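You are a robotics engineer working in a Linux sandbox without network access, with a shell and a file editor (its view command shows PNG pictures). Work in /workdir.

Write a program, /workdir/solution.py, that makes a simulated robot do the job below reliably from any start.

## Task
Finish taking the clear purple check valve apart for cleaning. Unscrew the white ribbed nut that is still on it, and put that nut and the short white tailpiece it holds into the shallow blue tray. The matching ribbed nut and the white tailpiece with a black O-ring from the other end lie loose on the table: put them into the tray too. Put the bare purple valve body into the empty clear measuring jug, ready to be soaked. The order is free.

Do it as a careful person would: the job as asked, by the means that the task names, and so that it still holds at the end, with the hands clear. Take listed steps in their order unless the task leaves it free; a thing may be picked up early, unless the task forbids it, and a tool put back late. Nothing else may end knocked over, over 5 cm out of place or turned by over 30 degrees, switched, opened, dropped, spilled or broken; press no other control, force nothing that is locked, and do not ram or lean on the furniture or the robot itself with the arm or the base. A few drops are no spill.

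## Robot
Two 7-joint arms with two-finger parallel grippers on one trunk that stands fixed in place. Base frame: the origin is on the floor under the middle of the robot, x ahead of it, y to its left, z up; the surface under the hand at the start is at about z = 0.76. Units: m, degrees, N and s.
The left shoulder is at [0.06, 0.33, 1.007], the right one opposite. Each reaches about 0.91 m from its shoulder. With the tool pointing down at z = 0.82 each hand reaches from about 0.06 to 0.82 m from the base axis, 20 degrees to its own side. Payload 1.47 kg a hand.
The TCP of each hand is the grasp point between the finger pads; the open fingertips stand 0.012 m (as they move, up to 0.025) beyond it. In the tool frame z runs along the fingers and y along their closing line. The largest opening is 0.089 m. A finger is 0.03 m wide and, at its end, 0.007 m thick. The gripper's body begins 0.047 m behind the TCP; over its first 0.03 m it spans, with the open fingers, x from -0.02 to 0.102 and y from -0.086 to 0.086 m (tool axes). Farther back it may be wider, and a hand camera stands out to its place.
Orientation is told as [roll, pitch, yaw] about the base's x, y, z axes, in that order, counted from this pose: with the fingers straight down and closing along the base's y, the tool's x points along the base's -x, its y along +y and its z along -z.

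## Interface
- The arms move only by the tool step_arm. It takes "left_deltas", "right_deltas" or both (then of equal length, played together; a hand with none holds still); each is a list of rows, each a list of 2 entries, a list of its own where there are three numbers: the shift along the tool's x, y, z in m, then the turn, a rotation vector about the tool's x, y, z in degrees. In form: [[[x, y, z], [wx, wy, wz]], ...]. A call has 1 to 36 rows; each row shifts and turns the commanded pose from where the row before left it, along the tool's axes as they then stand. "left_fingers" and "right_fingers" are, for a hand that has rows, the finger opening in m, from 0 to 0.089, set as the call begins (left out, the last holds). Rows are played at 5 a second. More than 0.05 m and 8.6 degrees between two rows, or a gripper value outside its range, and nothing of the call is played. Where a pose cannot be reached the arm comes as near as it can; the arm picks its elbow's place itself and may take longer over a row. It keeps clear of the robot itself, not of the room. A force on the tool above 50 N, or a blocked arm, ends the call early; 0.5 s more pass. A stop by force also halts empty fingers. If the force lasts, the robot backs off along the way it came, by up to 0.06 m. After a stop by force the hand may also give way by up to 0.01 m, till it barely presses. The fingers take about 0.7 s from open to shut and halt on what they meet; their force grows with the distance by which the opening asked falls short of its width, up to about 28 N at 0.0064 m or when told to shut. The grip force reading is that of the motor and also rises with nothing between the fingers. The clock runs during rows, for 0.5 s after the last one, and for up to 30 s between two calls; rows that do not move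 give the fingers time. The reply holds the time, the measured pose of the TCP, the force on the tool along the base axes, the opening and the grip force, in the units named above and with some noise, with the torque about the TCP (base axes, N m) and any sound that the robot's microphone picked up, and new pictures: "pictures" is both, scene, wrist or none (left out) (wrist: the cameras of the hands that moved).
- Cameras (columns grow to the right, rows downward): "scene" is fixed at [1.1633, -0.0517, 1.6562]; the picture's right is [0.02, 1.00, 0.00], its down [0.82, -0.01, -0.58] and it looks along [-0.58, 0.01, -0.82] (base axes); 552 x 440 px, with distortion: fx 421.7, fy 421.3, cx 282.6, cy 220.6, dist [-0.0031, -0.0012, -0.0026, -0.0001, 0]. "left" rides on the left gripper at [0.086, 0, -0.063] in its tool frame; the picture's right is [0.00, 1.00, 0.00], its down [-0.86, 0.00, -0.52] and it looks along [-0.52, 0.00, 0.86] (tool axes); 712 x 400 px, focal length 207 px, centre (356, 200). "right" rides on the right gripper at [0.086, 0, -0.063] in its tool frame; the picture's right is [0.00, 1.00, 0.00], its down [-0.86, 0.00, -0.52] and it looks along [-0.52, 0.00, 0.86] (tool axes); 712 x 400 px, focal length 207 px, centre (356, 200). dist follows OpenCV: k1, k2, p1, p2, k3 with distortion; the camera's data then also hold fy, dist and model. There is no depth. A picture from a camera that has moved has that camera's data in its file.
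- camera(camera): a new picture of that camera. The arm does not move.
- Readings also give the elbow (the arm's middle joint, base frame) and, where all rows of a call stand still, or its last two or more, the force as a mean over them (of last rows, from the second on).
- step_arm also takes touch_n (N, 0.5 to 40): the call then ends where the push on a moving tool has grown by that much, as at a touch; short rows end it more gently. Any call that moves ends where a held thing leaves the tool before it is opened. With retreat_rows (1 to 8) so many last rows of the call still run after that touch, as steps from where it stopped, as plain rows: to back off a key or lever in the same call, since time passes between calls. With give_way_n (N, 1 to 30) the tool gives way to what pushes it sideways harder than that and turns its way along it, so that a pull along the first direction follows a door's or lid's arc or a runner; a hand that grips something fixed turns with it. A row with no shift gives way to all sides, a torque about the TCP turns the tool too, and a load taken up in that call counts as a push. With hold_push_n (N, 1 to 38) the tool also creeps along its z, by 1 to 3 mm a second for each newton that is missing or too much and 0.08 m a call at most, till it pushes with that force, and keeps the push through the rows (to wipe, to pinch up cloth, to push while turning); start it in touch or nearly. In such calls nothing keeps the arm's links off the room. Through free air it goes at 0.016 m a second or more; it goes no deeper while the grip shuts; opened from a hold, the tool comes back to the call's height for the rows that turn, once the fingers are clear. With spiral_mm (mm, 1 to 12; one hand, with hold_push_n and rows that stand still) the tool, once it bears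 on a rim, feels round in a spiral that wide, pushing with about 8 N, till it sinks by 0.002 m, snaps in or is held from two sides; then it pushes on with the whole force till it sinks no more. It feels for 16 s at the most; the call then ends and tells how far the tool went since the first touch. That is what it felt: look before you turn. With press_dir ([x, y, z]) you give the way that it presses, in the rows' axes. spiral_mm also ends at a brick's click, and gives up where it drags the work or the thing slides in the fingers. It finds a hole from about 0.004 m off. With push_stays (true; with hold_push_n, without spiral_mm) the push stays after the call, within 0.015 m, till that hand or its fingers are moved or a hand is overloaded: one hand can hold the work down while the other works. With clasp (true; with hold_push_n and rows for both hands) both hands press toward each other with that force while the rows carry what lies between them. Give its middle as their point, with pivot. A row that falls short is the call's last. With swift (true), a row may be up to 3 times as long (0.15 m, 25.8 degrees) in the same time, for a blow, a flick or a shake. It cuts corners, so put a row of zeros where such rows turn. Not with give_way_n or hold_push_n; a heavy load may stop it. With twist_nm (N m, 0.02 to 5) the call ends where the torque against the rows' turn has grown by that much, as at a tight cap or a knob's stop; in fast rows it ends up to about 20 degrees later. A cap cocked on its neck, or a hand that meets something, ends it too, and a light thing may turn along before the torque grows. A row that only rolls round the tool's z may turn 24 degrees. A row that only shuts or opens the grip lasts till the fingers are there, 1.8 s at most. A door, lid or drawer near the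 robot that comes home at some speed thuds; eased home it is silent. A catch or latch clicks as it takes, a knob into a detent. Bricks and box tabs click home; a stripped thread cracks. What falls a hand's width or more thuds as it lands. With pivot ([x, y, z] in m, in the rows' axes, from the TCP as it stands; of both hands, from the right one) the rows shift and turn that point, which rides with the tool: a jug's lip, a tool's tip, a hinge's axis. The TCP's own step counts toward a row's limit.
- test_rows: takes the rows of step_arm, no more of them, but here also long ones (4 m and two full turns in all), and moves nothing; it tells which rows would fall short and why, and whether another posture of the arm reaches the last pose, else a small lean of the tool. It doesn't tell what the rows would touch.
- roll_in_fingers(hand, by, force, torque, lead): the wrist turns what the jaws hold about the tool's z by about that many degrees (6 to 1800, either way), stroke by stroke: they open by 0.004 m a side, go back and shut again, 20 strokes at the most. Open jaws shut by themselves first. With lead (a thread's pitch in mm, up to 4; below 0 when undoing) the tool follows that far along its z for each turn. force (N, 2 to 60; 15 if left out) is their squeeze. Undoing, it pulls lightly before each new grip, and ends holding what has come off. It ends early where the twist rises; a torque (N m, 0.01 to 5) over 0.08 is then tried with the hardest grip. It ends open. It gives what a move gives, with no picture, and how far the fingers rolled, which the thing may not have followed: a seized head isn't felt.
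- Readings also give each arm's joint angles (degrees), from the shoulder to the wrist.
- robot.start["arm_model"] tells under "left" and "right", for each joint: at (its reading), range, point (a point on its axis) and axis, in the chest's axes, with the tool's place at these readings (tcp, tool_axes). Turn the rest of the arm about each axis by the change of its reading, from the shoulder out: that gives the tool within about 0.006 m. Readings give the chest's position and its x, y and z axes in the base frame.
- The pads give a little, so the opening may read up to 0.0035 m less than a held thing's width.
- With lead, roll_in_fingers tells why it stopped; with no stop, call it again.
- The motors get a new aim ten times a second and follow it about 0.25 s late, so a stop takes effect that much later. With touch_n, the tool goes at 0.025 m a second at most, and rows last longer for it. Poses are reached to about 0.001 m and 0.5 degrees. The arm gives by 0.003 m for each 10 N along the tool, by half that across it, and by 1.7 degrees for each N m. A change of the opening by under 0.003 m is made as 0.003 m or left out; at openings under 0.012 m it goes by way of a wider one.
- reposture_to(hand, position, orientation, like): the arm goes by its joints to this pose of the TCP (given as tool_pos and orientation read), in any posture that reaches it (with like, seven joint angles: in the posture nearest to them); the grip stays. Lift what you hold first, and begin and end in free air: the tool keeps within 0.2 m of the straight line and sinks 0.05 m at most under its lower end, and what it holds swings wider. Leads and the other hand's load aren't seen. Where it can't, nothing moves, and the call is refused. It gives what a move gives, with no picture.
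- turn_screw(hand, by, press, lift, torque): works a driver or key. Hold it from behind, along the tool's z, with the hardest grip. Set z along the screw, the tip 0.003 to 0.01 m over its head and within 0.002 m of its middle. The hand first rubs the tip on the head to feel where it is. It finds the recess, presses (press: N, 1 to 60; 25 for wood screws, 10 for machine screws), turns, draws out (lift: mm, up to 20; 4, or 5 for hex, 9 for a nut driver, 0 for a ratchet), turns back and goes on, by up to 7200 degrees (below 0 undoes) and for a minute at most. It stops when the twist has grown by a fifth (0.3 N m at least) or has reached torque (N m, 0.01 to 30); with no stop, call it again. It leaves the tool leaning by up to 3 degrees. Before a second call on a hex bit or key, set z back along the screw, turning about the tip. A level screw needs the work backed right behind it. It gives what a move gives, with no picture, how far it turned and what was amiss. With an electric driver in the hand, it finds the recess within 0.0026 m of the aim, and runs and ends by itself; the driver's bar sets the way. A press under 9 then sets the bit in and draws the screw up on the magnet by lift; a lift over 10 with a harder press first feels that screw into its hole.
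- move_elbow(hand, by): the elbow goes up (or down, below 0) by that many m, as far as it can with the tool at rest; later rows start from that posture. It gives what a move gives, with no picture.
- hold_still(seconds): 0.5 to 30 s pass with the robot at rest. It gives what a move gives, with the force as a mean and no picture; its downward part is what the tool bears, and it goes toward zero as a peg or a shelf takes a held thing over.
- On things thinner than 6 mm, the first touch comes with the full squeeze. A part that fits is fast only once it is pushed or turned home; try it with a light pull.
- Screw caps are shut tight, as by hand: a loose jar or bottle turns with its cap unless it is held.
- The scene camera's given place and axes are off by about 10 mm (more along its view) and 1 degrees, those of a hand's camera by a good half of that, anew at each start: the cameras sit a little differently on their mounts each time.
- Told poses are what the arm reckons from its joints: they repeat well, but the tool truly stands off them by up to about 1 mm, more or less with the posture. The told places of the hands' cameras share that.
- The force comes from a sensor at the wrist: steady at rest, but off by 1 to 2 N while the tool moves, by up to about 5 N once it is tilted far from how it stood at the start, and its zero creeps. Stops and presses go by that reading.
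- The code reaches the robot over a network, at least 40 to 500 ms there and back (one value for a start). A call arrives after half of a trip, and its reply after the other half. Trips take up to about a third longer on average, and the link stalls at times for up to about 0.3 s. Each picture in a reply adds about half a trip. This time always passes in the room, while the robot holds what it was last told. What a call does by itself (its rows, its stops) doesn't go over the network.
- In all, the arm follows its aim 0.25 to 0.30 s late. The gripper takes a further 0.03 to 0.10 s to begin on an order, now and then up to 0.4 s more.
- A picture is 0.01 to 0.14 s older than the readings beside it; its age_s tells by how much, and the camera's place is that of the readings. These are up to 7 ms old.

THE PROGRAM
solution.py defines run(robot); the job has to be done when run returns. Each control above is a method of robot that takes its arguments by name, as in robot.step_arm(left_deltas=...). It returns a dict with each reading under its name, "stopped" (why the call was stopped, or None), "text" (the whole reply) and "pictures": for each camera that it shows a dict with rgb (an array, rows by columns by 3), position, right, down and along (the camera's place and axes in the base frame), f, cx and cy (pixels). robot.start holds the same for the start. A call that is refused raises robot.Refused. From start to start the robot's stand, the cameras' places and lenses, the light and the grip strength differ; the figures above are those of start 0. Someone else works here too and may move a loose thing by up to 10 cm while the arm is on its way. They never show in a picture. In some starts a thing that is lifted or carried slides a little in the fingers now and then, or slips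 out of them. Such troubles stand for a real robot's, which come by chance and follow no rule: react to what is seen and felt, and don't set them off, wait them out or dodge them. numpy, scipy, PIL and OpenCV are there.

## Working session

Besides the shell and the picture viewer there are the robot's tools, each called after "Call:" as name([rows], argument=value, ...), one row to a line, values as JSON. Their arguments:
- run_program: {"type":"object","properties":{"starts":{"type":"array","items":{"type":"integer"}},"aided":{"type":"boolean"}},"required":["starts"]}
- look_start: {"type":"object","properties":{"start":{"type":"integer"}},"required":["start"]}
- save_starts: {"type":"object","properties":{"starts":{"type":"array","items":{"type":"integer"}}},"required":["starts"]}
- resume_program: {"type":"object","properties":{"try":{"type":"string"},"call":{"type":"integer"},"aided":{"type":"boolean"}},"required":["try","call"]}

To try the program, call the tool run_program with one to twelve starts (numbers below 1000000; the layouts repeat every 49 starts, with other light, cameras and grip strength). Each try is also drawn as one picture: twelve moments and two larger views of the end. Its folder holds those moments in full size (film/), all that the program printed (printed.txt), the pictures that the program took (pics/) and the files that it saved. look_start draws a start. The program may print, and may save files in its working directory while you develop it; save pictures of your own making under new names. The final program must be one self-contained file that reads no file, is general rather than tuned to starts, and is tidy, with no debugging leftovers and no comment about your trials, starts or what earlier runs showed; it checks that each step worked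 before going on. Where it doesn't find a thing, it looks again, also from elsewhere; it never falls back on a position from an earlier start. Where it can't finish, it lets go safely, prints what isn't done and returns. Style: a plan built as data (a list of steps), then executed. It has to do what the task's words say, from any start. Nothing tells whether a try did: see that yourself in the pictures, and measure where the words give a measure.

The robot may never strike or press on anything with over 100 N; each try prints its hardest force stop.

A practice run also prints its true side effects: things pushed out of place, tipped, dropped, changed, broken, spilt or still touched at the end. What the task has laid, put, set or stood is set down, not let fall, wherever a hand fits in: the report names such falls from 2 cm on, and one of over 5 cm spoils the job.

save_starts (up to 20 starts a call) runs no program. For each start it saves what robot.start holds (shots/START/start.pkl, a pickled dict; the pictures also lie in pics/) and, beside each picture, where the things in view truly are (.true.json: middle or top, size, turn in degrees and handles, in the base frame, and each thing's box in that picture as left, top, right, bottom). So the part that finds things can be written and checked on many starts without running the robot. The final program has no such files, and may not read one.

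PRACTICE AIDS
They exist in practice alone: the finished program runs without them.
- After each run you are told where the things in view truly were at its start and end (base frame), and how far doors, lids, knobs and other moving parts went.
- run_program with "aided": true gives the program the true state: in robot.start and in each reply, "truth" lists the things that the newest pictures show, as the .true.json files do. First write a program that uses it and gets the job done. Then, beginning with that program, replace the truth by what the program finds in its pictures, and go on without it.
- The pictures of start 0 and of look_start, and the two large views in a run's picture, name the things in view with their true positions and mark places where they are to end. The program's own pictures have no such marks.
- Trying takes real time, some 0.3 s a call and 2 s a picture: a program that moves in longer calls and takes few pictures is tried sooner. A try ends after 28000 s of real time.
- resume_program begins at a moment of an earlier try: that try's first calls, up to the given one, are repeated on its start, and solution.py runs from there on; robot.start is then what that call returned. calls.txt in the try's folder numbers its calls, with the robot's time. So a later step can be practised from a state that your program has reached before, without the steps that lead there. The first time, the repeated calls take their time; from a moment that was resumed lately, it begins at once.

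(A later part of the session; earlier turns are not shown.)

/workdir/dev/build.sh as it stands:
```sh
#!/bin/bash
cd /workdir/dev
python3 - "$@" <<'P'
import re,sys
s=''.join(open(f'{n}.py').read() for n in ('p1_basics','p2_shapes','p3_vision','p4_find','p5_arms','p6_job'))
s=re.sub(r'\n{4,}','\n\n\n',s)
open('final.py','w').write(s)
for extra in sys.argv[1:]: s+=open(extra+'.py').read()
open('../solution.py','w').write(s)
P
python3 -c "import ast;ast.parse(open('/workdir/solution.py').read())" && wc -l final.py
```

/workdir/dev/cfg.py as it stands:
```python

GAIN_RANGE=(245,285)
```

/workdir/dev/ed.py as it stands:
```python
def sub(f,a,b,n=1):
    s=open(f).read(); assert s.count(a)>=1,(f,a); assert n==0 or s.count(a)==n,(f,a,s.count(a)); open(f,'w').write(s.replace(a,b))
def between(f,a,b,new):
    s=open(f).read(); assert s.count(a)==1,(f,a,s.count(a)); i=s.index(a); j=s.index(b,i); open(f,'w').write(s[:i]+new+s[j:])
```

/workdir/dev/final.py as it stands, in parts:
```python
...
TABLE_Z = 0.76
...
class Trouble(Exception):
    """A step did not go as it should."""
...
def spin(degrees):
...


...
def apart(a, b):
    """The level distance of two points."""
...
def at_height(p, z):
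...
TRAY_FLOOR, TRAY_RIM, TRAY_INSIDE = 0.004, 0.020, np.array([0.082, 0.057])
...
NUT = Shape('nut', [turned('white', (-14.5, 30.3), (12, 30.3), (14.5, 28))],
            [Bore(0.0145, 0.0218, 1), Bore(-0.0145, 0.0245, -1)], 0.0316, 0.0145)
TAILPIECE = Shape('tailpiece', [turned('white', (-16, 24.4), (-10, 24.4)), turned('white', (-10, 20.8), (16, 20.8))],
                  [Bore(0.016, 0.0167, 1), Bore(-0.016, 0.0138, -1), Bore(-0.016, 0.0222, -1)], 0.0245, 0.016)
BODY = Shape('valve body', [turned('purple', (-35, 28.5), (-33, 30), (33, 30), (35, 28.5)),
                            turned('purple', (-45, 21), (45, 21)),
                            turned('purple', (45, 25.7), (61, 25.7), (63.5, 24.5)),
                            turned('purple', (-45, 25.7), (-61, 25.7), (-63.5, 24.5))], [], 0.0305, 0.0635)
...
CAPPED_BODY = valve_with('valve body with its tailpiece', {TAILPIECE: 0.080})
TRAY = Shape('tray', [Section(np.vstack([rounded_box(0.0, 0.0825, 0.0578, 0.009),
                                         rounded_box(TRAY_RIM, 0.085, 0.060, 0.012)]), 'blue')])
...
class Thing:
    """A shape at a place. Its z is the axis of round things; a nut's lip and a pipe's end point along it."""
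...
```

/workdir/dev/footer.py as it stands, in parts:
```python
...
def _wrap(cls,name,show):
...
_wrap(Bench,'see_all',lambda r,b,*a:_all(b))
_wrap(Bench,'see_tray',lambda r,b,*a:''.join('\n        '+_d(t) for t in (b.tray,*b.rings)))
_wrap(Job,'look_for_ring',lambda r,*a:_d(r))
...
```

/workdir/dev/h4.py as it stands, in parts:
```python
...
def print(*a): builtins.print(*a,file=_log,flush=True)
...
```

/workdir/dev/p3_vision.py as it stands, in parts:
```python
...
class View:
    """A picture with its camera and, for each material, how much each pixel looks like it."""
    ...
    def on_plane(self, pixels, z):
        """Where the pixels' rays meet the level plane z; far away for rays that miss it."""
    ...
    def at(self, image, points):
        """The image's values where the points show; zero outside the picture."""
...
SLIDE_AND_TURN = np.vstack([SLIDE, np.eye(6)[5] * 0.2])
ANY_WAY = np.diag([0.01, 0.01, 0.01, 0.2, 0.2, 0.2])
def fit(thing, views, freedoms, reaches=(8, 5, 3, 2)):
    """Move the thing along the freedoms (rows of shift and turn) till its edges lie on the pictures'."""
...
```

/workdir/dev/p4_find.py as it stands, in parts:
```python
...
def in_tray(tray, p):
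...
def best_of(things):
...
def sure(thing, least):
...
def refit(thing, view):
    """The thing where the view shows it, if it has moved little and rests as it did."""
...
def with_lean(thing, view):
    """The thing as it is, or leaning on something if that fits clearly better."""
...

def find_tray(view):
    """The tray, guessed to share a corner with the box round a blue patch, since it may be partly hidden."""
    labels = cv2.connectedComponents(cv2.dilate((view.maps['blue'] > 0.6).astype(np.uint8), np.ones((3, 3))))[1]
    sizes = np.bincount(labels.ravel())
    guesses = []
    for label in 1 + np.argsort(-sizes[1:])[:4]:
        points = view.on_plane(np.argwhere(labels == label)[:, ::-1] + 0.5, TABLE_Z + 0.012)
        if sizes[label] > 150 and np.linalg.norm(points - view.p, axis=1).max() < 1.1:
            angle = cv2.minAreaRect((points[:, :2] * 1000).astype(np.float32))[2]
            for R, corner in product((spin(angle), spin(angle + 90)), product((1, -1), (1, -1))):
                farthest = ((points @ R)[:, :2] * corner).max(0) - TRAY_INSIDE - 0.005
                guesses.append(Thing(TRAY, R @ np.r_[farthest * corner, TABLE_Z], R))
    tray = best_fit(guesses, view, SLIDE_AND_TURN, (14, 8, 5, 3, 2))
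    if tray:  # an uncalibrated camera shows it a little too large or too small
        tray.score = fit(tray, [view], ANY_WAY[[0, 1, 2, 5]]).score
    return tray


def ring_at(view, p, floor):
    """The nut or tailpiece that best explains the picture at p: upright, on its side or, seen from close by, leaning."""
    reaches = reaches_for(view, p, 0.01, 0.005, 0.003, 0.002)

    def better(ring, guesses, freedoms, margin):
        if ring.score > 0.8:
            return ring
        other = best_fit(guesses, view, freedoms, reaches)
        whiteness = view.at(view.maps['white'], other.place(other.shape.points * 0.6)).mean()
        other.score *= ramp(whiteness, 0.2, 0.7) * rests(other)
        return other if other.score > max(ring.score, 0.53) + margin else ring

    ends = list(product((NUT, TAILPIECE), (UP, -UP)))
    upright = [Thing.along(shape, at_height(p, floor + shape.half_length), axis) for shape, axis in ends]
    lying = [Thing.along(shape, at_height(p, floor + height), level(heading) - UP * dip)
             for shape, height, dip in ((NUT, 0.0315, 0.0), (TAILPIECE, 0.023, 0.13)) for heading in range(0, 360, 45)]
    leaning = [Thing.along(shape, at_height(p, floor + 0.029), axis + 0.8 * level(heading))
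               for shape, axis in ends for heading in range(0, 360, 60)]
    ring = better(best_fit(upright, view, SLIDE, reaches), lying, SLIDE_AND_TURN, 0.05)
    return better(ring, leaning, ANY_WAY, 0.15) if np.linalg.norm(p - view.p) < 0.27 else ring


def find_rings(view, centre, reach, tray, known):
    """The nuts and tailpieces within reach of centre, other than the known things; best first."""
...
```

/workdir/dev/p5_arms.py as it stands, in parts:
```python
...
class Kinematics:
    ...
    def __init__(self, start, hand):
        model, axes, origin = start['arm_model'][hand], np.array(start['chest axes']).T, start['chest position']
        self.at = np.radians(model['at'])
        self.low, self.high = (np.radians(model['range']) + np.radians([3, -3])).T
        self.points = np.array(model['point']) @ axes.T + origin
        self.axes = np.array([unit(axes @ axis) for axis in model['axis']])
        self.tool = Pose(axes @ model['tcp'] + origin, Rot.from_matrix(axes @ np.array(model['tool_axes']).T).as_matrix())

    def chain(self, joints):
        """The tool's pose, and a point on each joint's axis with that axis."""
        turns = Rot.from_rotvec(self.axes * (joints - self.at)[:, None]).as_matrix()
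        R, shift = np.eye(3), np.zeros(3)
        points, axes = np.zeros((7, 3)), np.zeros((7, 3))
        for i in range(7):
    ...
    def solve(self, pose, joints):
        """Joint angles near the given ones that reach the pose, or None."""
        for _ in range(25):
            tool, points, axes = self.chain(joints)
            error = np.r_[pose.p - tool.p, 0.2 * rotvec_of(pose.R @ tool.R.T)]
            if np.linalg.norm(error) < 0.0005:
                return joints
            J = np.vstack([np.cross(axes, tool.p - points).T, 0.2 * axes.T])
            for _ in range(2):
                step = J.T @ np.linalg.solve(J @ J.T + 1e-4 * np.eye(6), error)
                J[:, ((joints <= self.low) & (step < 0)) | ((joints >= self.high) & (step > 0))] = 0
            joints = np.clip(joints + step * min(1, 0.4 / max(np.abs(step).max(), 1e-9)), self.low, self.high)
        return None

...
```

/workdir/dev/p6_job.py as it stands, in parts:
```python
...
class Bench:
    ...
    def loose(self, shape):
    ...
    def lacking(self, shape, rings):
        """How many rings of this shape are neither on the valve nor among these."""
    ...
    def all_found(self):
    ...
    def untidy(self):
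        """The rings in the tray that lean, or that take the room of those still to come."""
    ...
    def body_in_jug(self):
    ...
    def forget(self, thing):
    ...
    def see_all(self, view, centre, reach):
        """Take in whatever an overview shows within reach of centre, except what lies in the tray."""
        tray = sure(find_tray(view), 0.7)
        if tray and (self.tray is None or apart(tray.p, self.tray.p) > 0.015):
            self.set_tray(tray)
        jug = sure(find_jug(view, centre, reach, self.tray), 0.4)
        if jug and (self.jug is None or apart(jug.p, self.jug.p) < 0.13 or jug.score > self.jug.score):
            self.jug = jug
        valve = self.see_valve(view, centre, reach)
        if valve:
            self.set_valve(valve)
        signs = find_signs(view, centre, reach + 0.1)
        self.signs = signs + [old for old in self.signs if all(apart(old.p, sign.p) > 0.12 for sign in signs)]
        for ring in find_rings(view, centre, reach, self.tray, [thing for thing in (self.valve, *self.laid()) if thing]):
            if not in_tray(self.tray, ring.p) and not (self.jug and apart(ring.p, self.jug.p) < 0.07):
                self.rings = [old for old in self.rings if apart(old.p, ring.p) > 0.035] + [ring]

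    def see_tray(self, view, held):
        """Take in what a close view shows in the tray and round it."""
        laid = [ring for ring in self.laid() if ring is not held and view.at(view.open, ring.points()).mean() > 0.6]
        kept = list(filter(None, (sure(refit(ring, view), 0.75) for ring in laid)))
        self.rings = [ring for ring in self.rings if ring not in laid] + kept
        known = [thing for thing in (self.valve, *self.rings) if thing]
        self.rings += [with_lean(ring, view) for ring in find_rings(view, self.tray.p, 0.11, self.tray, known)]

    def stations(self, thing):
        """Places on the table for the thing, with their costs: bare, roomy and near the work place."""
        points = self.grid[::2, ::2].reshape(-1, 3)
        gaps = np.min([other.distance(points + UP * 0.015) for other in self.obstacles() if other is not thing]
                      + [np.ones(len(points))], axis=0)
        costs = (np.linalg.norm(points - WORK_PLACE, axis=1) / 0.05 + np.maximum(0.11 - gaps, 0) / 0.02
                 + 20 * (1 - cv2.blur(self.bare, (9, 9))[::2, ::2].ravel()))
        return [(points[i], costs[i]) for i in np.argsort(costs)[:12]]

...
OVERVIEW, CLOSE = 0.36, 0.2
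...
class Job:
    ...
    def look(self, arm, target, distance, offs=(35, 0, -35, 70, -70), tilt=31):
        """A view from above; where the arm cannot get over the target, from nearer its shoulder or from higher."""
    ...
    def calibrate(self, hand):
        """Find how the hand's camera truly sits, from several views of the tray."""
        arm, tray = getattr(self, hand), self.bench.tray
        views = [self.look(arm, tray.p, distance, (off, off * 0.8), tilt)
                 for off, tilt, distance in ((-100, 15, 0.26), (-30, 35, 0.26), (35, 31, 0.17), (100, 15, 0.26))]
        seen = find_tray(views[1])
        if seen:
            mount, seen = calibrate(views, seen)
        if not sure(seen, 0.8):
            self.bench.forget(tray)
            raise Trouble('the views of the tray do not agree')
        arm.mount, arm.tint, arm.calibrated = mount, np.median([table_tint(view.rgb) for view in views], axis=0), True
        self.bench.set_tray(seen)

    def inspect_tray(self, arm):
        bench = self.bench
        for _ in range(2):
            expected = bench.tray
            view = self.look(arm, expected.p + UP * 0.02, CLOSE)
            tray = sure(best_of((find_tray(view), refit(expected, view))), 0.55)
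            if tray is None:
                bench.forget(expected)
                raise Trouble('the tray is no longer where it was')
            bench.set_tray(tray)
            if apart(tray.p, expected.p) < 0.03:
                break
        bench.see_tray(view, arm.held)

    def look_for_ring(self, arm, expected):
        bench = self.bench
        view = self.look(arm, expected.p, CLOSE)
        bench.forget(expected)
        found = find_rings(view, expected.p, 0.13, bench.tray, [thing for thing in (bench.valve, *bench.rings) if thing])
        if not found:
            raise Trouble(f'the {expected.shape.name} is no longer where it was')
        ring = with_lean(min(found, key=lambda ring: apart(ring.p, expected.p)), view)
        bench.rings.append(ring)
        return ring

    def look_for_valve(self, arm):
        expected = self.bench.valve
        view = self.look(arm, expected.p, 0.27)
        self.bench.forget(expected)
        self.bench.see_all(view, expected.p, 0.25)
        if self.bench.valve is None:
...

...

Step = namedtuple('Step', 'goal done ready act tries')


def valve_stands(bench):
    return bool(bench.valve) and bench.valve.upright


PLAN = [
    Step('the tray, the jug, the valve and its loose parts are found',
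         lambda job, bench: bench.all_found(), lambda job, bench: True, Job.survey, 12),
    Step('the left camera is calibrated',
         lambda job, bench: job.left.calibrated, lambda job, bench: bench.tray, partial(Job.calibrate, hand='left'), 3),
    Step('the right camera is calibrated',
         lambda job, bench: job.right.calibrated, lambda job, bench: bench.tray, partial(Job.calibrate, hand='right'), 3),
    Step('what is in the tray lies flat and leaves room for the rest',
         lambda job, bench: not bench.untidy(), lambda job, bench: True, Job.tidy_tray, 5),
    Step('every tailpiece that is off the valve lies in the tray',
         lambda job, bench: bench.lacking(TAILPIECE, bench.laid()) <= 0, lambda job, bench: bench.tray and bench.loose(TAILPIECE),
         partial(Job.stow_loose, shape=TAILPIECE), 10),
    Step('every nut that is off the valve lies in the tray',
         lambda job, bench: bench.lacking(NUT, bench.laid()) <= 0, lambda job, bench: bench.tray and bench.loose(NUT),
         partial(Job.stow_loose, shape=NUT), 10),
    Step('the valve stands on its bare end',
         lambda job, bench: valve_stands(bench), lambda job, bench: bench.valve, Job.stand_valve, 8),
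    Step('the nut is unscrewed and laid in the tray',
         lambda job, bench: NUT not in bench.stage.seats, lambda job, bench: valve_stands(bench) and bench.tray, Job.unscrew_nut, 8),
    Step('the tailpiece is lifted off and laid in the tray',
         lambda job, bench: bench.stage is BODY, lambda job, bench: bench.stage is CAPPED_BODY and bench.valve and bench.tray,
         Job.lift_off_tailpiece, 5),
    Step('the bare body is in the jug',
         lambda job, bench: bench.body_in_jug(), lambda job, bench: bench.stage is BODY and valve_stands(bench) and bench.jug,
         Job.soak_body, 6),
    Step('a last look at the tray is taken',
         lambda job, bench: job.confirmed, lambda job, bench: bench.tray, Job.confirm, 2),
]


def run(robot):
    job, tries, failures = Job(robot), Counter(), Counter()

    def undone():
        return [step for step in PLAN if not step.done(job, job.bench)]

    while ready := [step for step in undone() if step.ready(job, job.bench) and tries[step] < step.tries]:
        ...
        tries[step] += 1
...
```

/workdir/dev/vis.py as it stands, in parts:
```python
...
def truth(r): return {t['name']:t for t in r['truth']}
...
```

```bash
cd /workdir/dev && python3 - <<'E'
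from ed import *
f='p5_arms.py'
sub(f,'''np.array(model['tool_axes']).T).as_matrix())
''','''np.array(model['tool_axes']).T).as_matrix())
        self.low[3] = np.radians(3) + max(np.radians(range(60)), key=self.span)  # the elbow stays bent one way

    def span(self, bend):
        """The distance from the shoulder to the wrist with this angle of the elbow."""
        return np.linalg.norm(self.chain(np.r_[self.at[:3], bend, self.at[4:]])[1][5] - self.points[0])
''')
sub(f,'''        for _ in range(25):
            tool, points, axes = self.chain(joints)
''','''        for _ in range(25):
            joints = np.clip(joints, self.low, self.high)
            tool, points, axes = self.chain(joints)
''')
sub(f,'''            joints = np.clip(joints + step * min(1, 0.4 / max(np.abs(step).max(), 1e-9)), self.low, self.high)
''','''            joints = joints + step * min(1, 0.4 / max(np.abs(step).max(), 1e-9))
''')
f='p4_find.py'
between(f,'def find_tray(view):','def ring_at(','''def find_tray(view):
    """The tray, guessed to share a corner with the box round a blue patch, since it may be partly hidden."""
    labels = cv2.connectedComponents(cv2.dilate((view.maps['blue'] > 0.6).astype(np.uint8), np.ones((3, 3))))[1]
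    sizes = np.bincount(labels.ravel())
    trays = []
    for label in 1 + np.argsort(-sizes[1:])[:3]:
        points = view.on_plane(np.argwhere(labels == label)[:, ::-1] + 0.5, TABLE_Z + 0.012)
        if sizes[label] > 150 and np.linalg.norm(points - view.p, axis=1).max() < 1.1:
            angle = cv2.minAreaRect((points[:, :2] * 1000).astype(np.float32))[2]
            for R, corner in product((spin(angle), spin(angle + 90)), product((1, -1), (1, -1))):
                middle = (((points @ R)[:, :2] * corner).max(0) - TRAY_INSIDE - 0.005) * corner
                tray = fit(Thing(TRAY, R @ np.r_[middle, TABLE_Z], R), [view], SLIDE_AND_TURN, (14, 8, 5, 3, 2))
                tray.score = fit(tray, [view], ANY_WAY[[0, 1, 2, 5]]).score  # an uncalibrated camera errs in its size
                trays.append(tray)
    return best_of(trays)


''')
f='p6_job.py'
between(f,'    def see_tray(self, view, held):','    def stations(','''    def see_rings(self, view, centre, reach, held=None):
        """Check the known rings within reach of centre against a close view; take in the new ones and return them."""
        shown = [ring for ring in self.rings
                 if ring is not held and apart(ring.p, centre) < reach and view.at(view.open, ring.points()).mean() > 0.6]
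        kept = list(filter(None, (sure(refit(ring, view), 0.75) for ring in shown)))
        self.rings = [ring for ring in self.rings if ring not in shown] + kept
        known = [thing for thing in (self.valve, *self.rings) if thing]
        new = [with_lean(ring, view) for ring in find_rings(view, centre, reach, self.tray, known)]
        self.rings += new
        self.drop_mistaken()
        return [ring for ring in new if ring in self.rings]

    def drop_mistaken(self):
        """Whatever looked like a loose ring is none, if it lies in the jug or if none of its kind is lacking."""
        laid = self.laid()
        self.rings = [ring for ring in self.rings if ring in laid
                      or self.lacking(ring.shape, laid) > 0 and not (self.jug and apart(ring.p, self.jug.p) < 0.07)]

''')
sub(f,'''            if not in_tray(self.tray, ring.p) and not (self.jug and apart(ring.p, self.jug.p) < 0.07):
                self.rings = [old for old in self.rings if apart(old.p, ring.p) > 0.035] + [ring]
''','''            if not in_tray(self.tray, ring.p):
                self.rings = [old for old in self.rings if apart(old.p, ring.p) > 0.035] + [ring]
        self.drop_mistaken()
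''')
sub(f,'bench.see_tray(view, arm.held)','bench.see_rings(view, bench.tray.p, 0.11, arm.held)')
between(f,'    def look_for_ring(','    def look_for_valve(','''    def look_for_ring(self, arm, expected):
        view = self.look(arm, expected.p, CLOSE)
        self.bench.forget(expected)
        found = self.bench.see_rings(view, expected.p, 0.13)
        if not found:
            raise Trouble(f'the {expected.shape.name} is no longer where it was')
        return min(found, key=lambda ring: apart(ring.p, expected.p))

''')
sub('footer.py',"_wrap(Bench,'see_tray'","_wrap(Bench,'see_rings'")
E
./build.sh footer; python3 t24.py | head -8; cat > t26.py <<'E'
from vis import *
import time,os,sys
from multiprocessing import Pool
def one(f):
    r=pickle.load(open(f,'rb')); c=list(r['pictures'])[0]
    T=truth(r)
    if 'blue parts tray' not in T: return None
    v=View(r['pictures'][c],r['tint'],r['mount']); p=np.array(T['blue parts tray']['centre'])
    t0=time.process_time(); t=find_tray(v); dt=time.process_time()-t0
    vis=v.at(v.open,Thing(TRAY,at_height(p,TABLE_Z),spin(90)).points()).mean()
    return f[14:],9 if t is None else apart(t.p,p),0 if t is None else t.score,vis,dt,r['width']
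if __name__=='__main__':
    fs=sorted(f for pat in sys.argv[1:] for f in glob.glob(f'/workdir/runs/{pat}/shot0[1-9]*.pkl'))
    with Pool(2) as p: res=[x for x in p.map(one,fs,chunksize=4) if x]
    print(len(res),'cpu',np.percentile([x[4] for x in res],[50,100]))
    for x in res:
        if x[1]>0.02 or x[2]<0.7: print(x[0],np.round(x[1:],2))
E
time python3 t26.py '035_*' '034_*' '033_*' | head -50
```

```text
1526 final.py
[0.809 0.009 1.017] [-172. -113. -172.   26. -172.  -92. -172.] [172. 115. 172. 178. 172. 175. 172.]
gap 0.012
1 ways; best room 0.3280000000000001 ok 1
0.00 h-60 room 328.0 first 328.0 reach True | 244.5 | 240.3 | None | None | None | None | None
[0.779 0.032 1.022] [22. 44.  2. 56. -1. 51. -3.]
[0.749 0.055 1.027] [20. 35.  2. 69. -1. 49. -6.]
[0.719 0.078 1.032] [18. 27.  3. 79. -0. 48. -9.]
[0.689 0.101 1.037] [ 17.  20.   3.  88.   0.  48. -12.]
216 cpu [0.077 0.198]
034_start48/shot04_left.pkl [0.02 0.5  1.   0.1  0.09]
035_start55/shot04_left.pkl [0.01 0.48 0.9  0.08 0.09]
035_start55/shot09_left.pkl [0.01 0.56 0.98 0.08 0.09]
real	0m16.369s
user	0m29.248s
sys	0m1.769s
```

```bash
cd /workdir/dev && python3 - <<'E'
from ed import *
f='p6_job.py'
sub(f,'if not sure(seen, 0.8):','if not sure(seen, 0.7):')
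between(f,'def valve_stands(bench):','def run(robot):','''def valve_stands(bench):
    return bool(bench.valve) and bench.valve.upright


def may_handle(job, *needs):
    return job.left.calibrated and job.right.calibrated and all(needs)


PLAN = [
    Step('the tray, the jug, the valve and its loose parts are found', Job.survey, tries=12,
         ready=lambda job, bench: True,
         done=lambda job, bench: bench.all_found()),
    Step('the left camera is calibrated', partial(Job.calibrate, hand='left'), tries=5,
         ready=lambda job, bench: bench.tray,
         done=lambda job, bench: job.left.calibrated),
    Step('the right camera is calibrated', partial(Job.calibrate, hand='right'), tries=5,
         ready=lambda job, bench: bench.tray,
         done=lambda job, bench: job.right.calibrated),
    Step('what is in the tray lies flat and leaves room for the rest', Job.tidy_tray, tries=5,
         ready=lambda job, bench: may_handle(job),
         done=lambda job, bench: not bench.untidy()),
    Step('every tailpiece that is off the valve lies in the tray', partial(Job.stow_loose, shape=TAILPIECE), tries=10,
         ready=lambda job, bench: may_handle(job, bench.tray, bench.loose(TAILPIECE)),
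         done=lambda job, bench: bench.lacking(TAILPIECE, bench.laid()) <= 0),
    Step('every nut that is off the valve lies in the tray', partial(Job.stow_loose, shape=NUT), tries=10,
         ready=lambda job, bench: may_handle(job, bench.tray, bench.loose(NUT)),
         done=lambda job, bench: bench.lacking(NUT, bench.laid()) <= 0),
    Step('the valve stands on its bare end', Job.stand_valve, tries=8,
         ready=lambda job, bench: may_handle(job, bench.valve),
         done=lambda job, bench: valve_stands(bench)),
    Step('the nut is unscrewed and laid in the tray', Job.unscrew_nut, tries=8,
         ready=lambda job, bench: may_handle(job, bench.tray, valve_stands(bench)),
         done=lambda job, bench: NUT not in bench.stage.seats),
    Step('the tailpiece is lifted off and laid in the tray', Job.lift_off_tailpiece, tries=5,
         ready=lambda job, bench: may_handle(job, bench.tray, valve_stands(bench), bench.stage is CAPPED_BODY),
         done=lambda job, bench: bench.stage is BODY),
    Step('the bare body is in the jug', Job.soak_body, tries=6,
         ready=lambda job, bench: may_handle(job, bench.jug, valve_stands(bench), bench.stage is BODY),
         done=lambda job, bench: bench.body_in_jug()),
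    Step('a last look at the tray is taken', Job.confirm, tries=2,
         ready=lambda job, bench: may_handle(job, bench.tray),
         done=lambda job, bench: job.confirmed),
]


''')
sub(f,"namedtuple('Step', 'goal done ready act tries')","namedtuple('Step', 'goal act tries ready done')")
E
echo "
GAIN_RANGE=(235,275)" > cfg.py; ./build.sh footer cfg gain
```

```text
1537 final.py
```

Call:
run_program(starts=[55,56,58,59,61,62], aided=true)

```text
start 55: the program ran to its end; ended at 302 s after 156 calls; force stops 0; side effects: none; picture: runs/037_start55/film.png
truly, at the start (base frame, m): clear check valve middle [0.674, 0.1, 0.791], turned -24.0 degrees; outlet tailpiece middle [0.641, 0.027, 0.791], turned 156.0 degrees; blue parts tray middle [0.59, -0.1, 0.77], turned -90.0 degrees; inlet tailpiece middle [0.5, 0.1, 0.776], turned -90.0 degrees; parts tray top [0.59, -0.1, 0.764], turned -90.0 degrees; inlet union nut middle [0.47, 0.0, 0.774], turned -90.0 degrees; measuring jug middle [0.915, 0.05, 0.832], turned 0.0 degrees
truly, at the end (base frame, m): clear check valve middle [0.901, 0.048, 0.827], turned 38.0 degrees; outlet tailpiece middle [0.617, -0.046, 0.78], turned 111.0 degrees; blue parts tray middle [0.59, -0.1, 0.77], turned -90.0 degrees; inlet tailpiece middle [0.557, -0.157, 0.78], turned -90.0 degrees; parts tray top [0.59, -0.1, 0.764], turned -90.0 degrees; inlet union nut middle [0.612, -0.132, 0.778], turned -99.0 degrees; measuring jug middle [0.915, 0.05, 0.832], turned 0.0 degrees; grey tailpiece middle [0.61, -0.54, 0.82], turned 90.0 degrees
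truly, parts that move: desk sign back leaf turns from -20 (shut) to 0 (open) degrees: 0 at the start, 0 to 0 on the way, 0 at the end; valve flap turns from 0 (shut) to 50 (open) degrees: -0 at the start, -0 to -0 on the way, -0 at the end
gain right 1.57 271
gain left 1.44 241
Done.

start 56: the program ran to its end; ended at 306 s after 155 calls; force stops 0; side effects: none; picture: runs/037_start56/film.png
truly, at the start (base frame, m): clear check valve middle [0.624, 0.05, 0.791], turned -24.0 degrees; outlet tailpiece middle [0.591, -0.023, 0.791], turned 156.0 degrees; blue parts tray middle [0.54, -0.15, 0.77], turned -90.0 degrees; inlet tailpiece middle [0.45, 0.05, 0.776], turned -90.0 degrees; parts tray top [0.54, -0.15, 0.764], turned -90.0 degrees; inlet union nut middle [0.42, -0.05, 0.774], turned -90.0 degrees; measuring jug middle [0.865, 0.0, 0.832], turned 0.0 degrees; inlet o-ring middle [0.45, 0.05, 0.791], turned -90.0 degrees
truly, at the end (base frame, m): clear check valve middle [0.849, -0.004, 0.827], turned 36.0 degrees; outlet tailpiece middle [0.568, -0.097, 0.78], turned 42.0 degrees; blue parts tray middle [0.54, -0.15, 0.77], turned -90.0 degrees; inlet tailpiece middle [0.508, -0.207, 0.78], turned -94.0 degrees; parts tray top [0.54, -0.15, 0.764], turned -90.0 degrees; inlet union nut middle [0.562, -0.182, 0.778], turned -116.0 degrees; measuring jug middle [0.865, 0.0, 0.832], turned 0.0 degrees; inlet o-ring middle [0.508, -0.207, 0.795], turned -94.0 degrees; grey tailpiece middle [0.56, -0.59, 0.82], turned 90.0 degrees; grey union nut middle [0.56, -0.59, 0.801], turned -90.0 degrees; grey pipe union middle [0.56, -0.59, 0.782], turned -90.0 degrees
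truly, parts that move: desk sign back leaf turns from -20 (shut) to 0 (open) degrees: 0 at the start, 0 to 0 on the way, 0 at the end; valve flap turns from 0 (shut) to 50 (open) degrees: -0 at the start, -0 to -0 on the way, -0 at the end
gain right 2.23 252
gain left 1.66 274
Done.

start 58: the program ran to its end; ended at 324 s after 157 calls; force stops 0; side effects: none; picture: runs/037_start58/film.png
truly, at the start (base frame, m): clear check valve middle [0.624, 0.1, 0.791], turned -24.0 degrees; outlet tailpiece middle [0.591, 0.027, 0.791], turned 156.0 degrees; blue parts tray middle [0.54, -0.1, 0.77], turned -90.0 degrees; inlet tailpiece middle [0.45, 0.1, 0.776], turned -90.0 degrees; parts tray top [0.54, -0.1, 0.764], turned -90.0 degrees; inlet union nut middle [0.42, 0.0, 0.774], turned -90.0 degrees; measuring jug middle [0.865, 0.05, 0.832], turned 0.0 degrees; inlet o-ring middle [0.45, 0.1, 0.791], turned -90.0 degrees; outlet union nut middle [0.599, 0.044, 0.791], turned -24.0 degrees
truly, at the end (base frame, m): clear check valve middle [0.853, 0.049, 0.827], turned 49.0 degrees; outlet tailpiece middle [0.569, -0.048, 0.78], turned 114.0 degrees; blue parts tray middle [0.54, -0.1, 0.77], turned -90.0 degrees; inlet tailpiece middle [0.506, -0.159, 0.78], turned -92.0 degrees; parts tray top [0.54, -0.1, 0.764], turned -90.0 degrees; inlet union nut middle [0.561, -0.134, 0.778], turned -136.0 degrees; measuring jug middle [0.865, 0.05, 0.832], turned 0.0 degrees; grey tailpiece middle [0.56, -0.54, 0.82], turned 90.0 degrees; grey union nut middle [0.56, -0.54, 0.801], turned -90.0 degrees; grey pipe union middle [0.56, -0.54, 0.782], turned -90.0 degrees; inlet o-ring middle [0.506, -0.159, 0.795], turned -92.0 degrees
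truly, parts that move: desk sign back leaf turns from -20 (shut) to 0 (open) degrees: 0 at the start, 0 to 0 on the way, 0 at the end; valve flap turns from 0 (shut) to 50 (open) degrees: -0 at the start, -0 to -0 on the way, -0 at the end
gain right 1.22 244
gain left 1.73 270
Done.

start 59: the program ran to its end; ended at 308 s after 157 calls; force stops 0; side effects: none; picture: runs/037_start59/film.png
truly, at the start (base frame, m): clear check valve middle [0.674, 0.05, 0.791], turned -24.0 degrees; outlet tailpiece middle [0.641, -0.023, 0.791], turned 156.0 degrees; blue parts tray middle [0.59, -0.15, 0.77], turned -90.0 degrees; inlet tailpiece middle [0.5, 0.05, 0.776], turned -90.0 degrees; parts tray top [0.59, -0.15, 0.764], turned -90.0 degrees; inlet union nut middle [0.47, -0.05, 0.774], turned -90.0 degrees; measuring jug middle [0.915, 0.0, 0.832], turned 0.0 degrees; inlet o-ring middle [0.5, 0.05, 0.791], turned -90.0 degrees
truly, at the end (base frame, m): clear check valve middle [0.898, 0.002, 0.827], turned 44.0 degrees; outlet tailpiece middle [0.619, -0.094, 0.78], turned 94.0 degrees; blue parts tray middle [0.59, -0.15, 0.77], turned -90.0 degrees; inlet tailpiece middle [0.557, -0.209, 0.78], turned -92.0 degrees; parts tray top [0.59, -0.15, 0.764], turned -90.0 degrees; inlet union nut middle [0.612, -0.185, 0.778], turned -99.0 degrees; measuring jug middle [0.912, 0.002, 0.832], turned 2.0 degrees; inlet o-ring middle [0.557, -0.209, 0.795], turned -92.0 degrees
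truly, parts that move: desk sign back leaf turns from -20 (shut) to 0 (open) degrees: 0 at the start, 0 to 0 on the way, 0 at the end; valve flap turns from 0 (shut) to 50 (open) degrees: -0 at the start, -0 to -0 on the way, -0 at the end
gain right 1.28 245
gain left 1.45 270
Done.

start 61: the program ran to its end; ended at 311 s after 156 calls; force stops 0; side effects: none; picture: runs/037_start61/film.png
truly, at the start (base frame, m): clear check valve middle [0.624, 0.05, 0.791], turned -24.0 degrees; outlet tailpiece middle [0.591, -0.023, 0.791], turned 156.0 degrees; blue parts tray middle [0.54, -0.15, 0.77], turned -90.0 degrees; inlet tailpiece middle [0.45, 0.05, 0.776], turned -90.0 degrees; parts tray top [0.54, -0.15, 0.764], turned -90.0 degrees; inlet union nut middle [0.42, -0.05, 0.774], turned -90.0 degrees; measuring jug middle [0.865, 0.0, 0.832], turned 0.0 degrees; inlet o-ring middle [0.45, 0.05, 0.791], turned -90.0 degrees; outlet union nut middle [0.599, -0.006, 0.791], turned -24.0 degrees
truly, at the end (base frame, m): clear check valve middle [0.851, -0.001, 0.827], turned 36.0 degrees; outlet tailpiece middle [0.568, -0.096, 0.78], turned 100.0 degrees; blue parts tray middle [0.54, -0.15, 0.77], turned -90.0 degrees; inlet tailpiece middle [0.507, -0.206, 0.78], turned -89.0 degrees; parts tray top [0.54, -0.15, 0.764], turned -90.0 degrees; inlet union nut middle [0.562, -0.183, 0.778], turned -101.0 degrees; measuring jug middle [0.865, 0.0, 0.832], turned 0.0 degrees; inlet o-ring middle [0.507, -0.206, 0.795], turned -89.0 degrees; grey tailpiece middle [0.56, -0.59, 0.82], turned 90.0 degrees; grey union nut middle [0.56, -0.59, 0.801], turned -90.0 degrees; grey pipe union middle [0.56, -0.59, 0.782], turned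 -90.0 degrees
truly, parts that move: desk sign back leaf turns from -20 (shut) to 0 (open) degrees: 0 at the start, 0 to 0 on the way, 0 at the end; valve flap turns from 0 (shut) to 50 (open) degrees: -0 at the start, -0 to -0 on the way, -0 at the end
gain right 1.45 239
gain left 1.41 257
Done.

start 62: the program ran to its end; ended at 327 s after 158 calls; force stops 0; side effects: none; picture: runs/037_start62/film.png
truly, at the start (base frame, m): clear check valve middle [0.624, 0.15, 0.791], turned -24.0 degrees; outlet tailpiece middle [0.591, 0.077, 0.791], turned 156.0 degrees; blue parts tray middle [0.54, -0.05, 0.77], turned -90.0 degrees; inlet tailpiece middle [0.45, 0.15, 0.776], turned -90.0 degrees; parts tray top [0.54, -0.05, 0.764], turned -90.0 degrees; inlet union nut middle [0.42, 0.05, 0.774], turned -90.0 degrees; measuring jug middle [0.865, 0.1, 0.832], turned 0.0 degrees; inlet o-ring middle [0.45, 0.15, 0.791], turned -90.0 degrees
truly, at the end (base frame, m): clear check valve middle [0.849, 0.101, 0.827], turned 40.0 degrees; outlet tailpiece middle [0.568, 0.003, 0.78], turned 97.0 degrees; blue parts tray middle [0.54, -0.05, 0.77], turned -90.0 degrees; inlet tailpiece middle [0.508, -0.108, 0.78], turned -89.0 degrees; parts tray top [0.54, -0.05, 0.764], turned -90.0 degrees; inlet union nut middle [0.564, -0.082, 0.778], turned -115.0 degrees; measuring jug middle [0.865, 0.1, 0.832], turned 0.0 degrees; grey tailpiece middle [0.56, -0.49, 0.82], turned 90.0 degrees; grey union nut middle [0.56, -0.49, 0.801], turned -90.0 degrees; grey pipe union middle [0.56, -0.49, 0.782], turned -90.0 degrees
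truly, parts that move: desk sign back leaf turns from -20 (shut) to 0 (open) degrees: 0 at the start, 0 to 0 on the way, 0 at the end; valve flap turns from 0 (shut) to 50 (open) degrees: -0 at the start, -0 to -0 on the way, -0 at the end
gain right 1.32 245
gain left 1.45 248
Done.
```

```bash
cd /workdir/dev; cat build.sh; ./build.sh; wc -l final.py; cat p1_basics.py p2_shapes.py
```

```text
#!/bin/bash
cd /workdir/dev
python3 - "$@" <<'P'
import re,sys
s=''.join(open(f'{n}.py').read() for n in ('p1_basics','p2_shapes','p3_vision','p4_find','p5_arms','p6_job'))
s=re.sub(r'\n{4,}','\n\n\n',s)
open('final.py','w').write(s)
for extra in sys.argv[1:]: s+=open(extra+'.py').read()
open('../solution.py','w').write(s)
P
python3 -c "import ast;ast.parse(open('/workdir/solution.py').read())" && wc -l final.py
1537 final.py
1537 final.py
"""Take the check valve apart: both nuts and both tailpieces into the tray, the body into the jug.

Things are found by fitting their outlines to the hand cameras' pictures. The left hand stands the
valve on its bare end and holds it while the right hand unscrews the nut. PLAN lists the steps; the
first one that is not done is always the next, so whatever slips or is moved is taken up again.
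"""
from collections import Counter, namedtuple
from contextlib import contextmanager, suppress
from functools import partial
from itertools import product

import cv2
import numpy as np
from scipy import ndimage
from scipy.spatial.distance import cdist
from scipy.spatial.transform import Rotation as Rot

UP = np.array([0.0, 0.0, 1.0])
FLAT = np.array([1.0, 1.0, 0.0])
TABLE_Z = 0.76

Pose = namedtuple('Pose', 'p R')


class Trouble(Exception):
    """A step did not go as it should."""


# ---------------------------------------------------------------- geometry

def unit(v):
    return np.asarray(v, float) / max(np.linalg.norm(v), 1e-12)


def level(degrees):
    """The level unit vector with this heading."""
    return np.array([np.cos(np.radians(degrees)), np.sin(np.radians(degrees)), 0.0])


def heading_of(v):
    return float(np.degrees(np.arctan2(v[1], v[0])))


def wrapped(degrees):
    return (degrees + 180) % 360 - 180


def turn(rotvec):
    return cv2.Rodrigues(np.asarray(rotvec, float))[0]


def rotvec_of(R):
    return Rot.from_matrix(R).as_rotvec()


def spin(degrees):
    return turn(UP * np.radians(degrees))


def swing(a, b):
    """The smallest rotation vector that takes direction a to direction b."""
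    normal = np.cross(a, b)
    if np.linalg.norm(normal) < 1e-9:
        return np.zeros(3) if a @ b > 0 else np.pi * unit(np.cross(a, [1.0, 0.1, 0.0]))
    return unit(normal) * np.arctan2(np.linalg.norm(normal), a @ b)


def angle_between(a, b):
    return float(np.degrees(np.arccos(np.clip(unit(a) @ unit(b), -1, 1))))


def apart(a, b):
    """The level distance of two points."""
    return float(np.hypot(a[0] - b[0], a[1] - b[1]))


def at_height(p, z):
    return np.array([p[0], p[1], z])


def level_grid(centre, reach, cell):
    steps = np.arange(-reach, reach, cell)
    return centre + np.stack([*np.meshgrid(steps, steps), np.zeros((len(steps), len(steps)))], -1)


def tool_axes(heading, tilt=0.0):
    """Tool axes with the camera's side toward heading, the fingers tilted that way from straight down."""
    z = level(heading) * np.sin(np.radians(tilt)) - UP * np.cos(np.radians(tilt))
    x = level(heading) * np.cos(np.radians(tilt)) + UP * np.sin(np.radians(tilt))
    return np.column_stack([x, np.cross(z, x), z])


def tool_heading(R):
    return wrapped(heading_of(R[:, 1]) + 90)


def moved(pose, shift):
    return Pose(pose.p + shift, pose.R)


def ramp(x, low, high):
    return np.clip((x - low) / (high - low), 0.0, 1.0)


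# ---------------------------------------------------------------- shapes

Section = namedtuple('Section', 'points material')
Bore = namedtuple('Bore', 'z radius facing')


class Shape:
    """Convex sections and the dark round openings in the end faces.

    radius and half_length tell how it rests; seats tells which rings it bears, and where along its axis.
    """

    def __init__(self, name, sections, bores=(), radius=0.0, half_length=0.0, seats=()):
        self.name, self.sections, self.bores = name, sections, bores
        self.radius, self.half_length, self.seats = radius, half_length, dict(seats)
        self.points = np.vstack([section.points for section in sections])
        self.cylinders = np.array([(s.points[:, 2].min(), s.points[:, 2].max(), s.points[:, 0].max()) for s in sections])


def circle(z, radius, count=40):
    a = np.arange(count) * 2 * np.pi / count
    return np.column_stack([radius * np.cos(a), radius * np.sin(a), np.full(count, z)])


def rounded_box(z, half_x, half_y, corner):
    a = np.radians(np.concatenate([np.linspace(0, 90, 6) + 90 * k for k in range(4)]))
    sx, sy = np.repeat([1, -1, -1, 1], 6), np.repeat([1, 1, -1, -1], 6)
    return np.column_stack([sx * (half_x - corner) + corner * np.cos(a),
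                            sy * (half_y - corner) + corner * np.sin(a), np.full(24, z)])


def turned(material, *profile):
    """A convex solid of revolution about z, from (z, radius) pairs in millimetres."""
    return Section(np.vstack([circle(z / 1000, r / 1000) for z, r in profile]), material)


def valve_with(name, seats):
    """The valve's body bearing these rings."""
    rings = [Section(section.points + UP * z, section.material) for ring, z in seats.items() for section in ring.sections]
    pipe_end = Bore(seats[TAILPIECE] + TAILPIECE.half_length, TAILPIECE.bores[0].radius, 1)
    return Shape(name, BODY.sections + rings, [pipe_end], BODY.radius, BODY.half_length, seats)


THREAD_PITCH, THREAD_TURNS, THREAD_WIDTH, PIPE_RADIUS = 0.003, 4, 0.0515, 0.0208
TRAY_FLOOR, TRAY_RIM, TRAY_INSIDE = 0.004, 0.020, np.array([0.082, 0.057])
JUG_FLOOR, JUG_RIM, JUG_RADII = 0.003, 0.145, (0.046, 0.057)

NUT = Shape('nut', [turned('white', (-14.5, 30.3), (12, 30.3), (14.5, 28))],
            [Bore(0.0145, 0.0218, 1), Bore(-0.0145, 0.0245, -1)], 0.0316, 0.0145)
TAILPIECE = Shape('tailpiece', [turned('white', (-16, 24.4), (-10, 24.4)), turned('white', (-10, 20.8), (16, 20.8))],
                  [Bore(0.016, 0.0167, 1), Bore(-0.016, 0.0138, -1), Bore(-0.016, 0.0222, -1)], 0.0245, 0.016)
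BODY = Shape('valve body', [turned('purple', (-35, 28.5), (-33, 30), (33, 30), (35, 28.5)),
                            turned('purple', (-45, 21), (45, 21)),
                            turned('purple', (45, 25.7), (61, 25.7), (63.5, 24.5)),
                            turned('purple', (-45, 25.7), (-61, 25.7), (-63.5, 24.5))], [], 0.0305, 0.0635)
VALVE = valve_with('valve', {TAILPIECE: 0.080, NUT: 0.061})
LOOSENED_VALVE = valve_with('valve with its nut loose', {TAILPIECE: 0.080, NUT: 0.076})
CAPPED_BODY = valve_with('valve body with its tailpiece', {TAILPIECE: 0.080})
TRAY = Shape('tray', [Section(np.vstack([rounded_box(0.0, 0.0825, 0.0578, 0.009),
                                         rounded_box(TRAY_RIM, 0.085, 0.060, 0.012)]), 'blue')])
JUG = Shape('jug', [turned('clear', (0, 47), (145, 58))])
JUG_WITH_SPOUT = Shape('jug', [turned('clear', (0, 80), (145, 80))])
SIGN = Shape('sign', [turned('red', (0, 45), (95, 45))])


class Thing:
    """A shape at a place. Its z is the axis of round things; a nut's lip and a pipe's end point along it."""

    def __init__(self, shape, p, R, score=0.0):
        self.shape, self.p, self.R, self.score = shape, np.array(p, float), R, score

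    @classmethod
    def along(cls, shape, p, axis=UP):
        return cls(shape, p, turn(swing(UP, unit(axis))))

    @property
    def axis(self):
        return self.R[:, 2]

    @property
    def top_end(self):
        """The axis, toward the end that is, or is to be, uppermost."""
        return self.axis if self.shape.seats or self.axis[2] >= 0 else -self.axis

    @property
    def tilt(self):
        return angle_between(self.top_end, UP)

    @property
    def upright(self):
        return self.tilt < 45

    def place(self, points):
        return points @ self.R.T + self.p

    def points(self):
        return self.place(self.shape.points)

    def bottom(self):
        return self.points()[:, 2].min()

    def seated(self, shape):
        """The ring of this shape that the thing bears."""
        return Thing(shape, self.p + self.axis * self.shape.seats[shape], self.R)

    def move_to(self, other):
        self.p, self.R, self.score = other.p, other.R, other.score

    def come_to_rest(self, floor):
        """Take the pose in which the thing stands, or lies, on a floor at this height."""
        self.R = turn(swing(self.axis, UP * np.sign(self.axis[2]) if self.upright else unit(self.axis * FLAT))) @ self.R
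        self.p = self.p + UP * (floor - self.bottom())

    def shifted(self, step):
        """The thing moved by step[:3] and turned about its own origin by step[3:], in base axes."""
        return Thing(self.shape, self.p + step[:3], turn(step[3:]) @ self.R, self.score)

    def distance(self, points):
        """How far the points are from a vessel's wall, or from the cylinders round a solid's sections."""
        local = (points - self.p) @ self.R
        if self.shape is TRAY:
            across = np.abs((np.abs(local[..., :2]) - TRAY_INSIDE - 0.0015).max(-1, keepdims=True)) - 0.0015
            along = local[..., 2:] - TRAY_RIM
        elif self.shape is JUG:
            radius = np.interp(local[..., 2:], (0, JUG_RIM), JUG_RADII)
            across = np.abs(np.linalg.norm(local[..., :2], axis=-1, keepdims=True) - radius) - 0.001
            along = local[..., 2:] - JUG_RIM
        else:
            low, high, radius = self.shape.cylinders.T
            across = np.linalg.norm(local[..., :2], axis=-1, keepdims=True) - radius
            along = np.maximum(low - local[..., 2:], local[..., 2:] - high)
        outside = np.hypot(np.maximum(across, 0), np.maximum(along, 0))
        return (outside + np.minimum(np.maximum(across, along), 0)).min(-1)


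def carried(thing, start, end):
    """The thing after it has gone along with something that moved from one pose to another."""
    rotation = end.R @ start.R.T
    return Thing(thing.shape, end.p + rotation @ (thing.p - start.p), rotation @ thing.R, thing.score)
```

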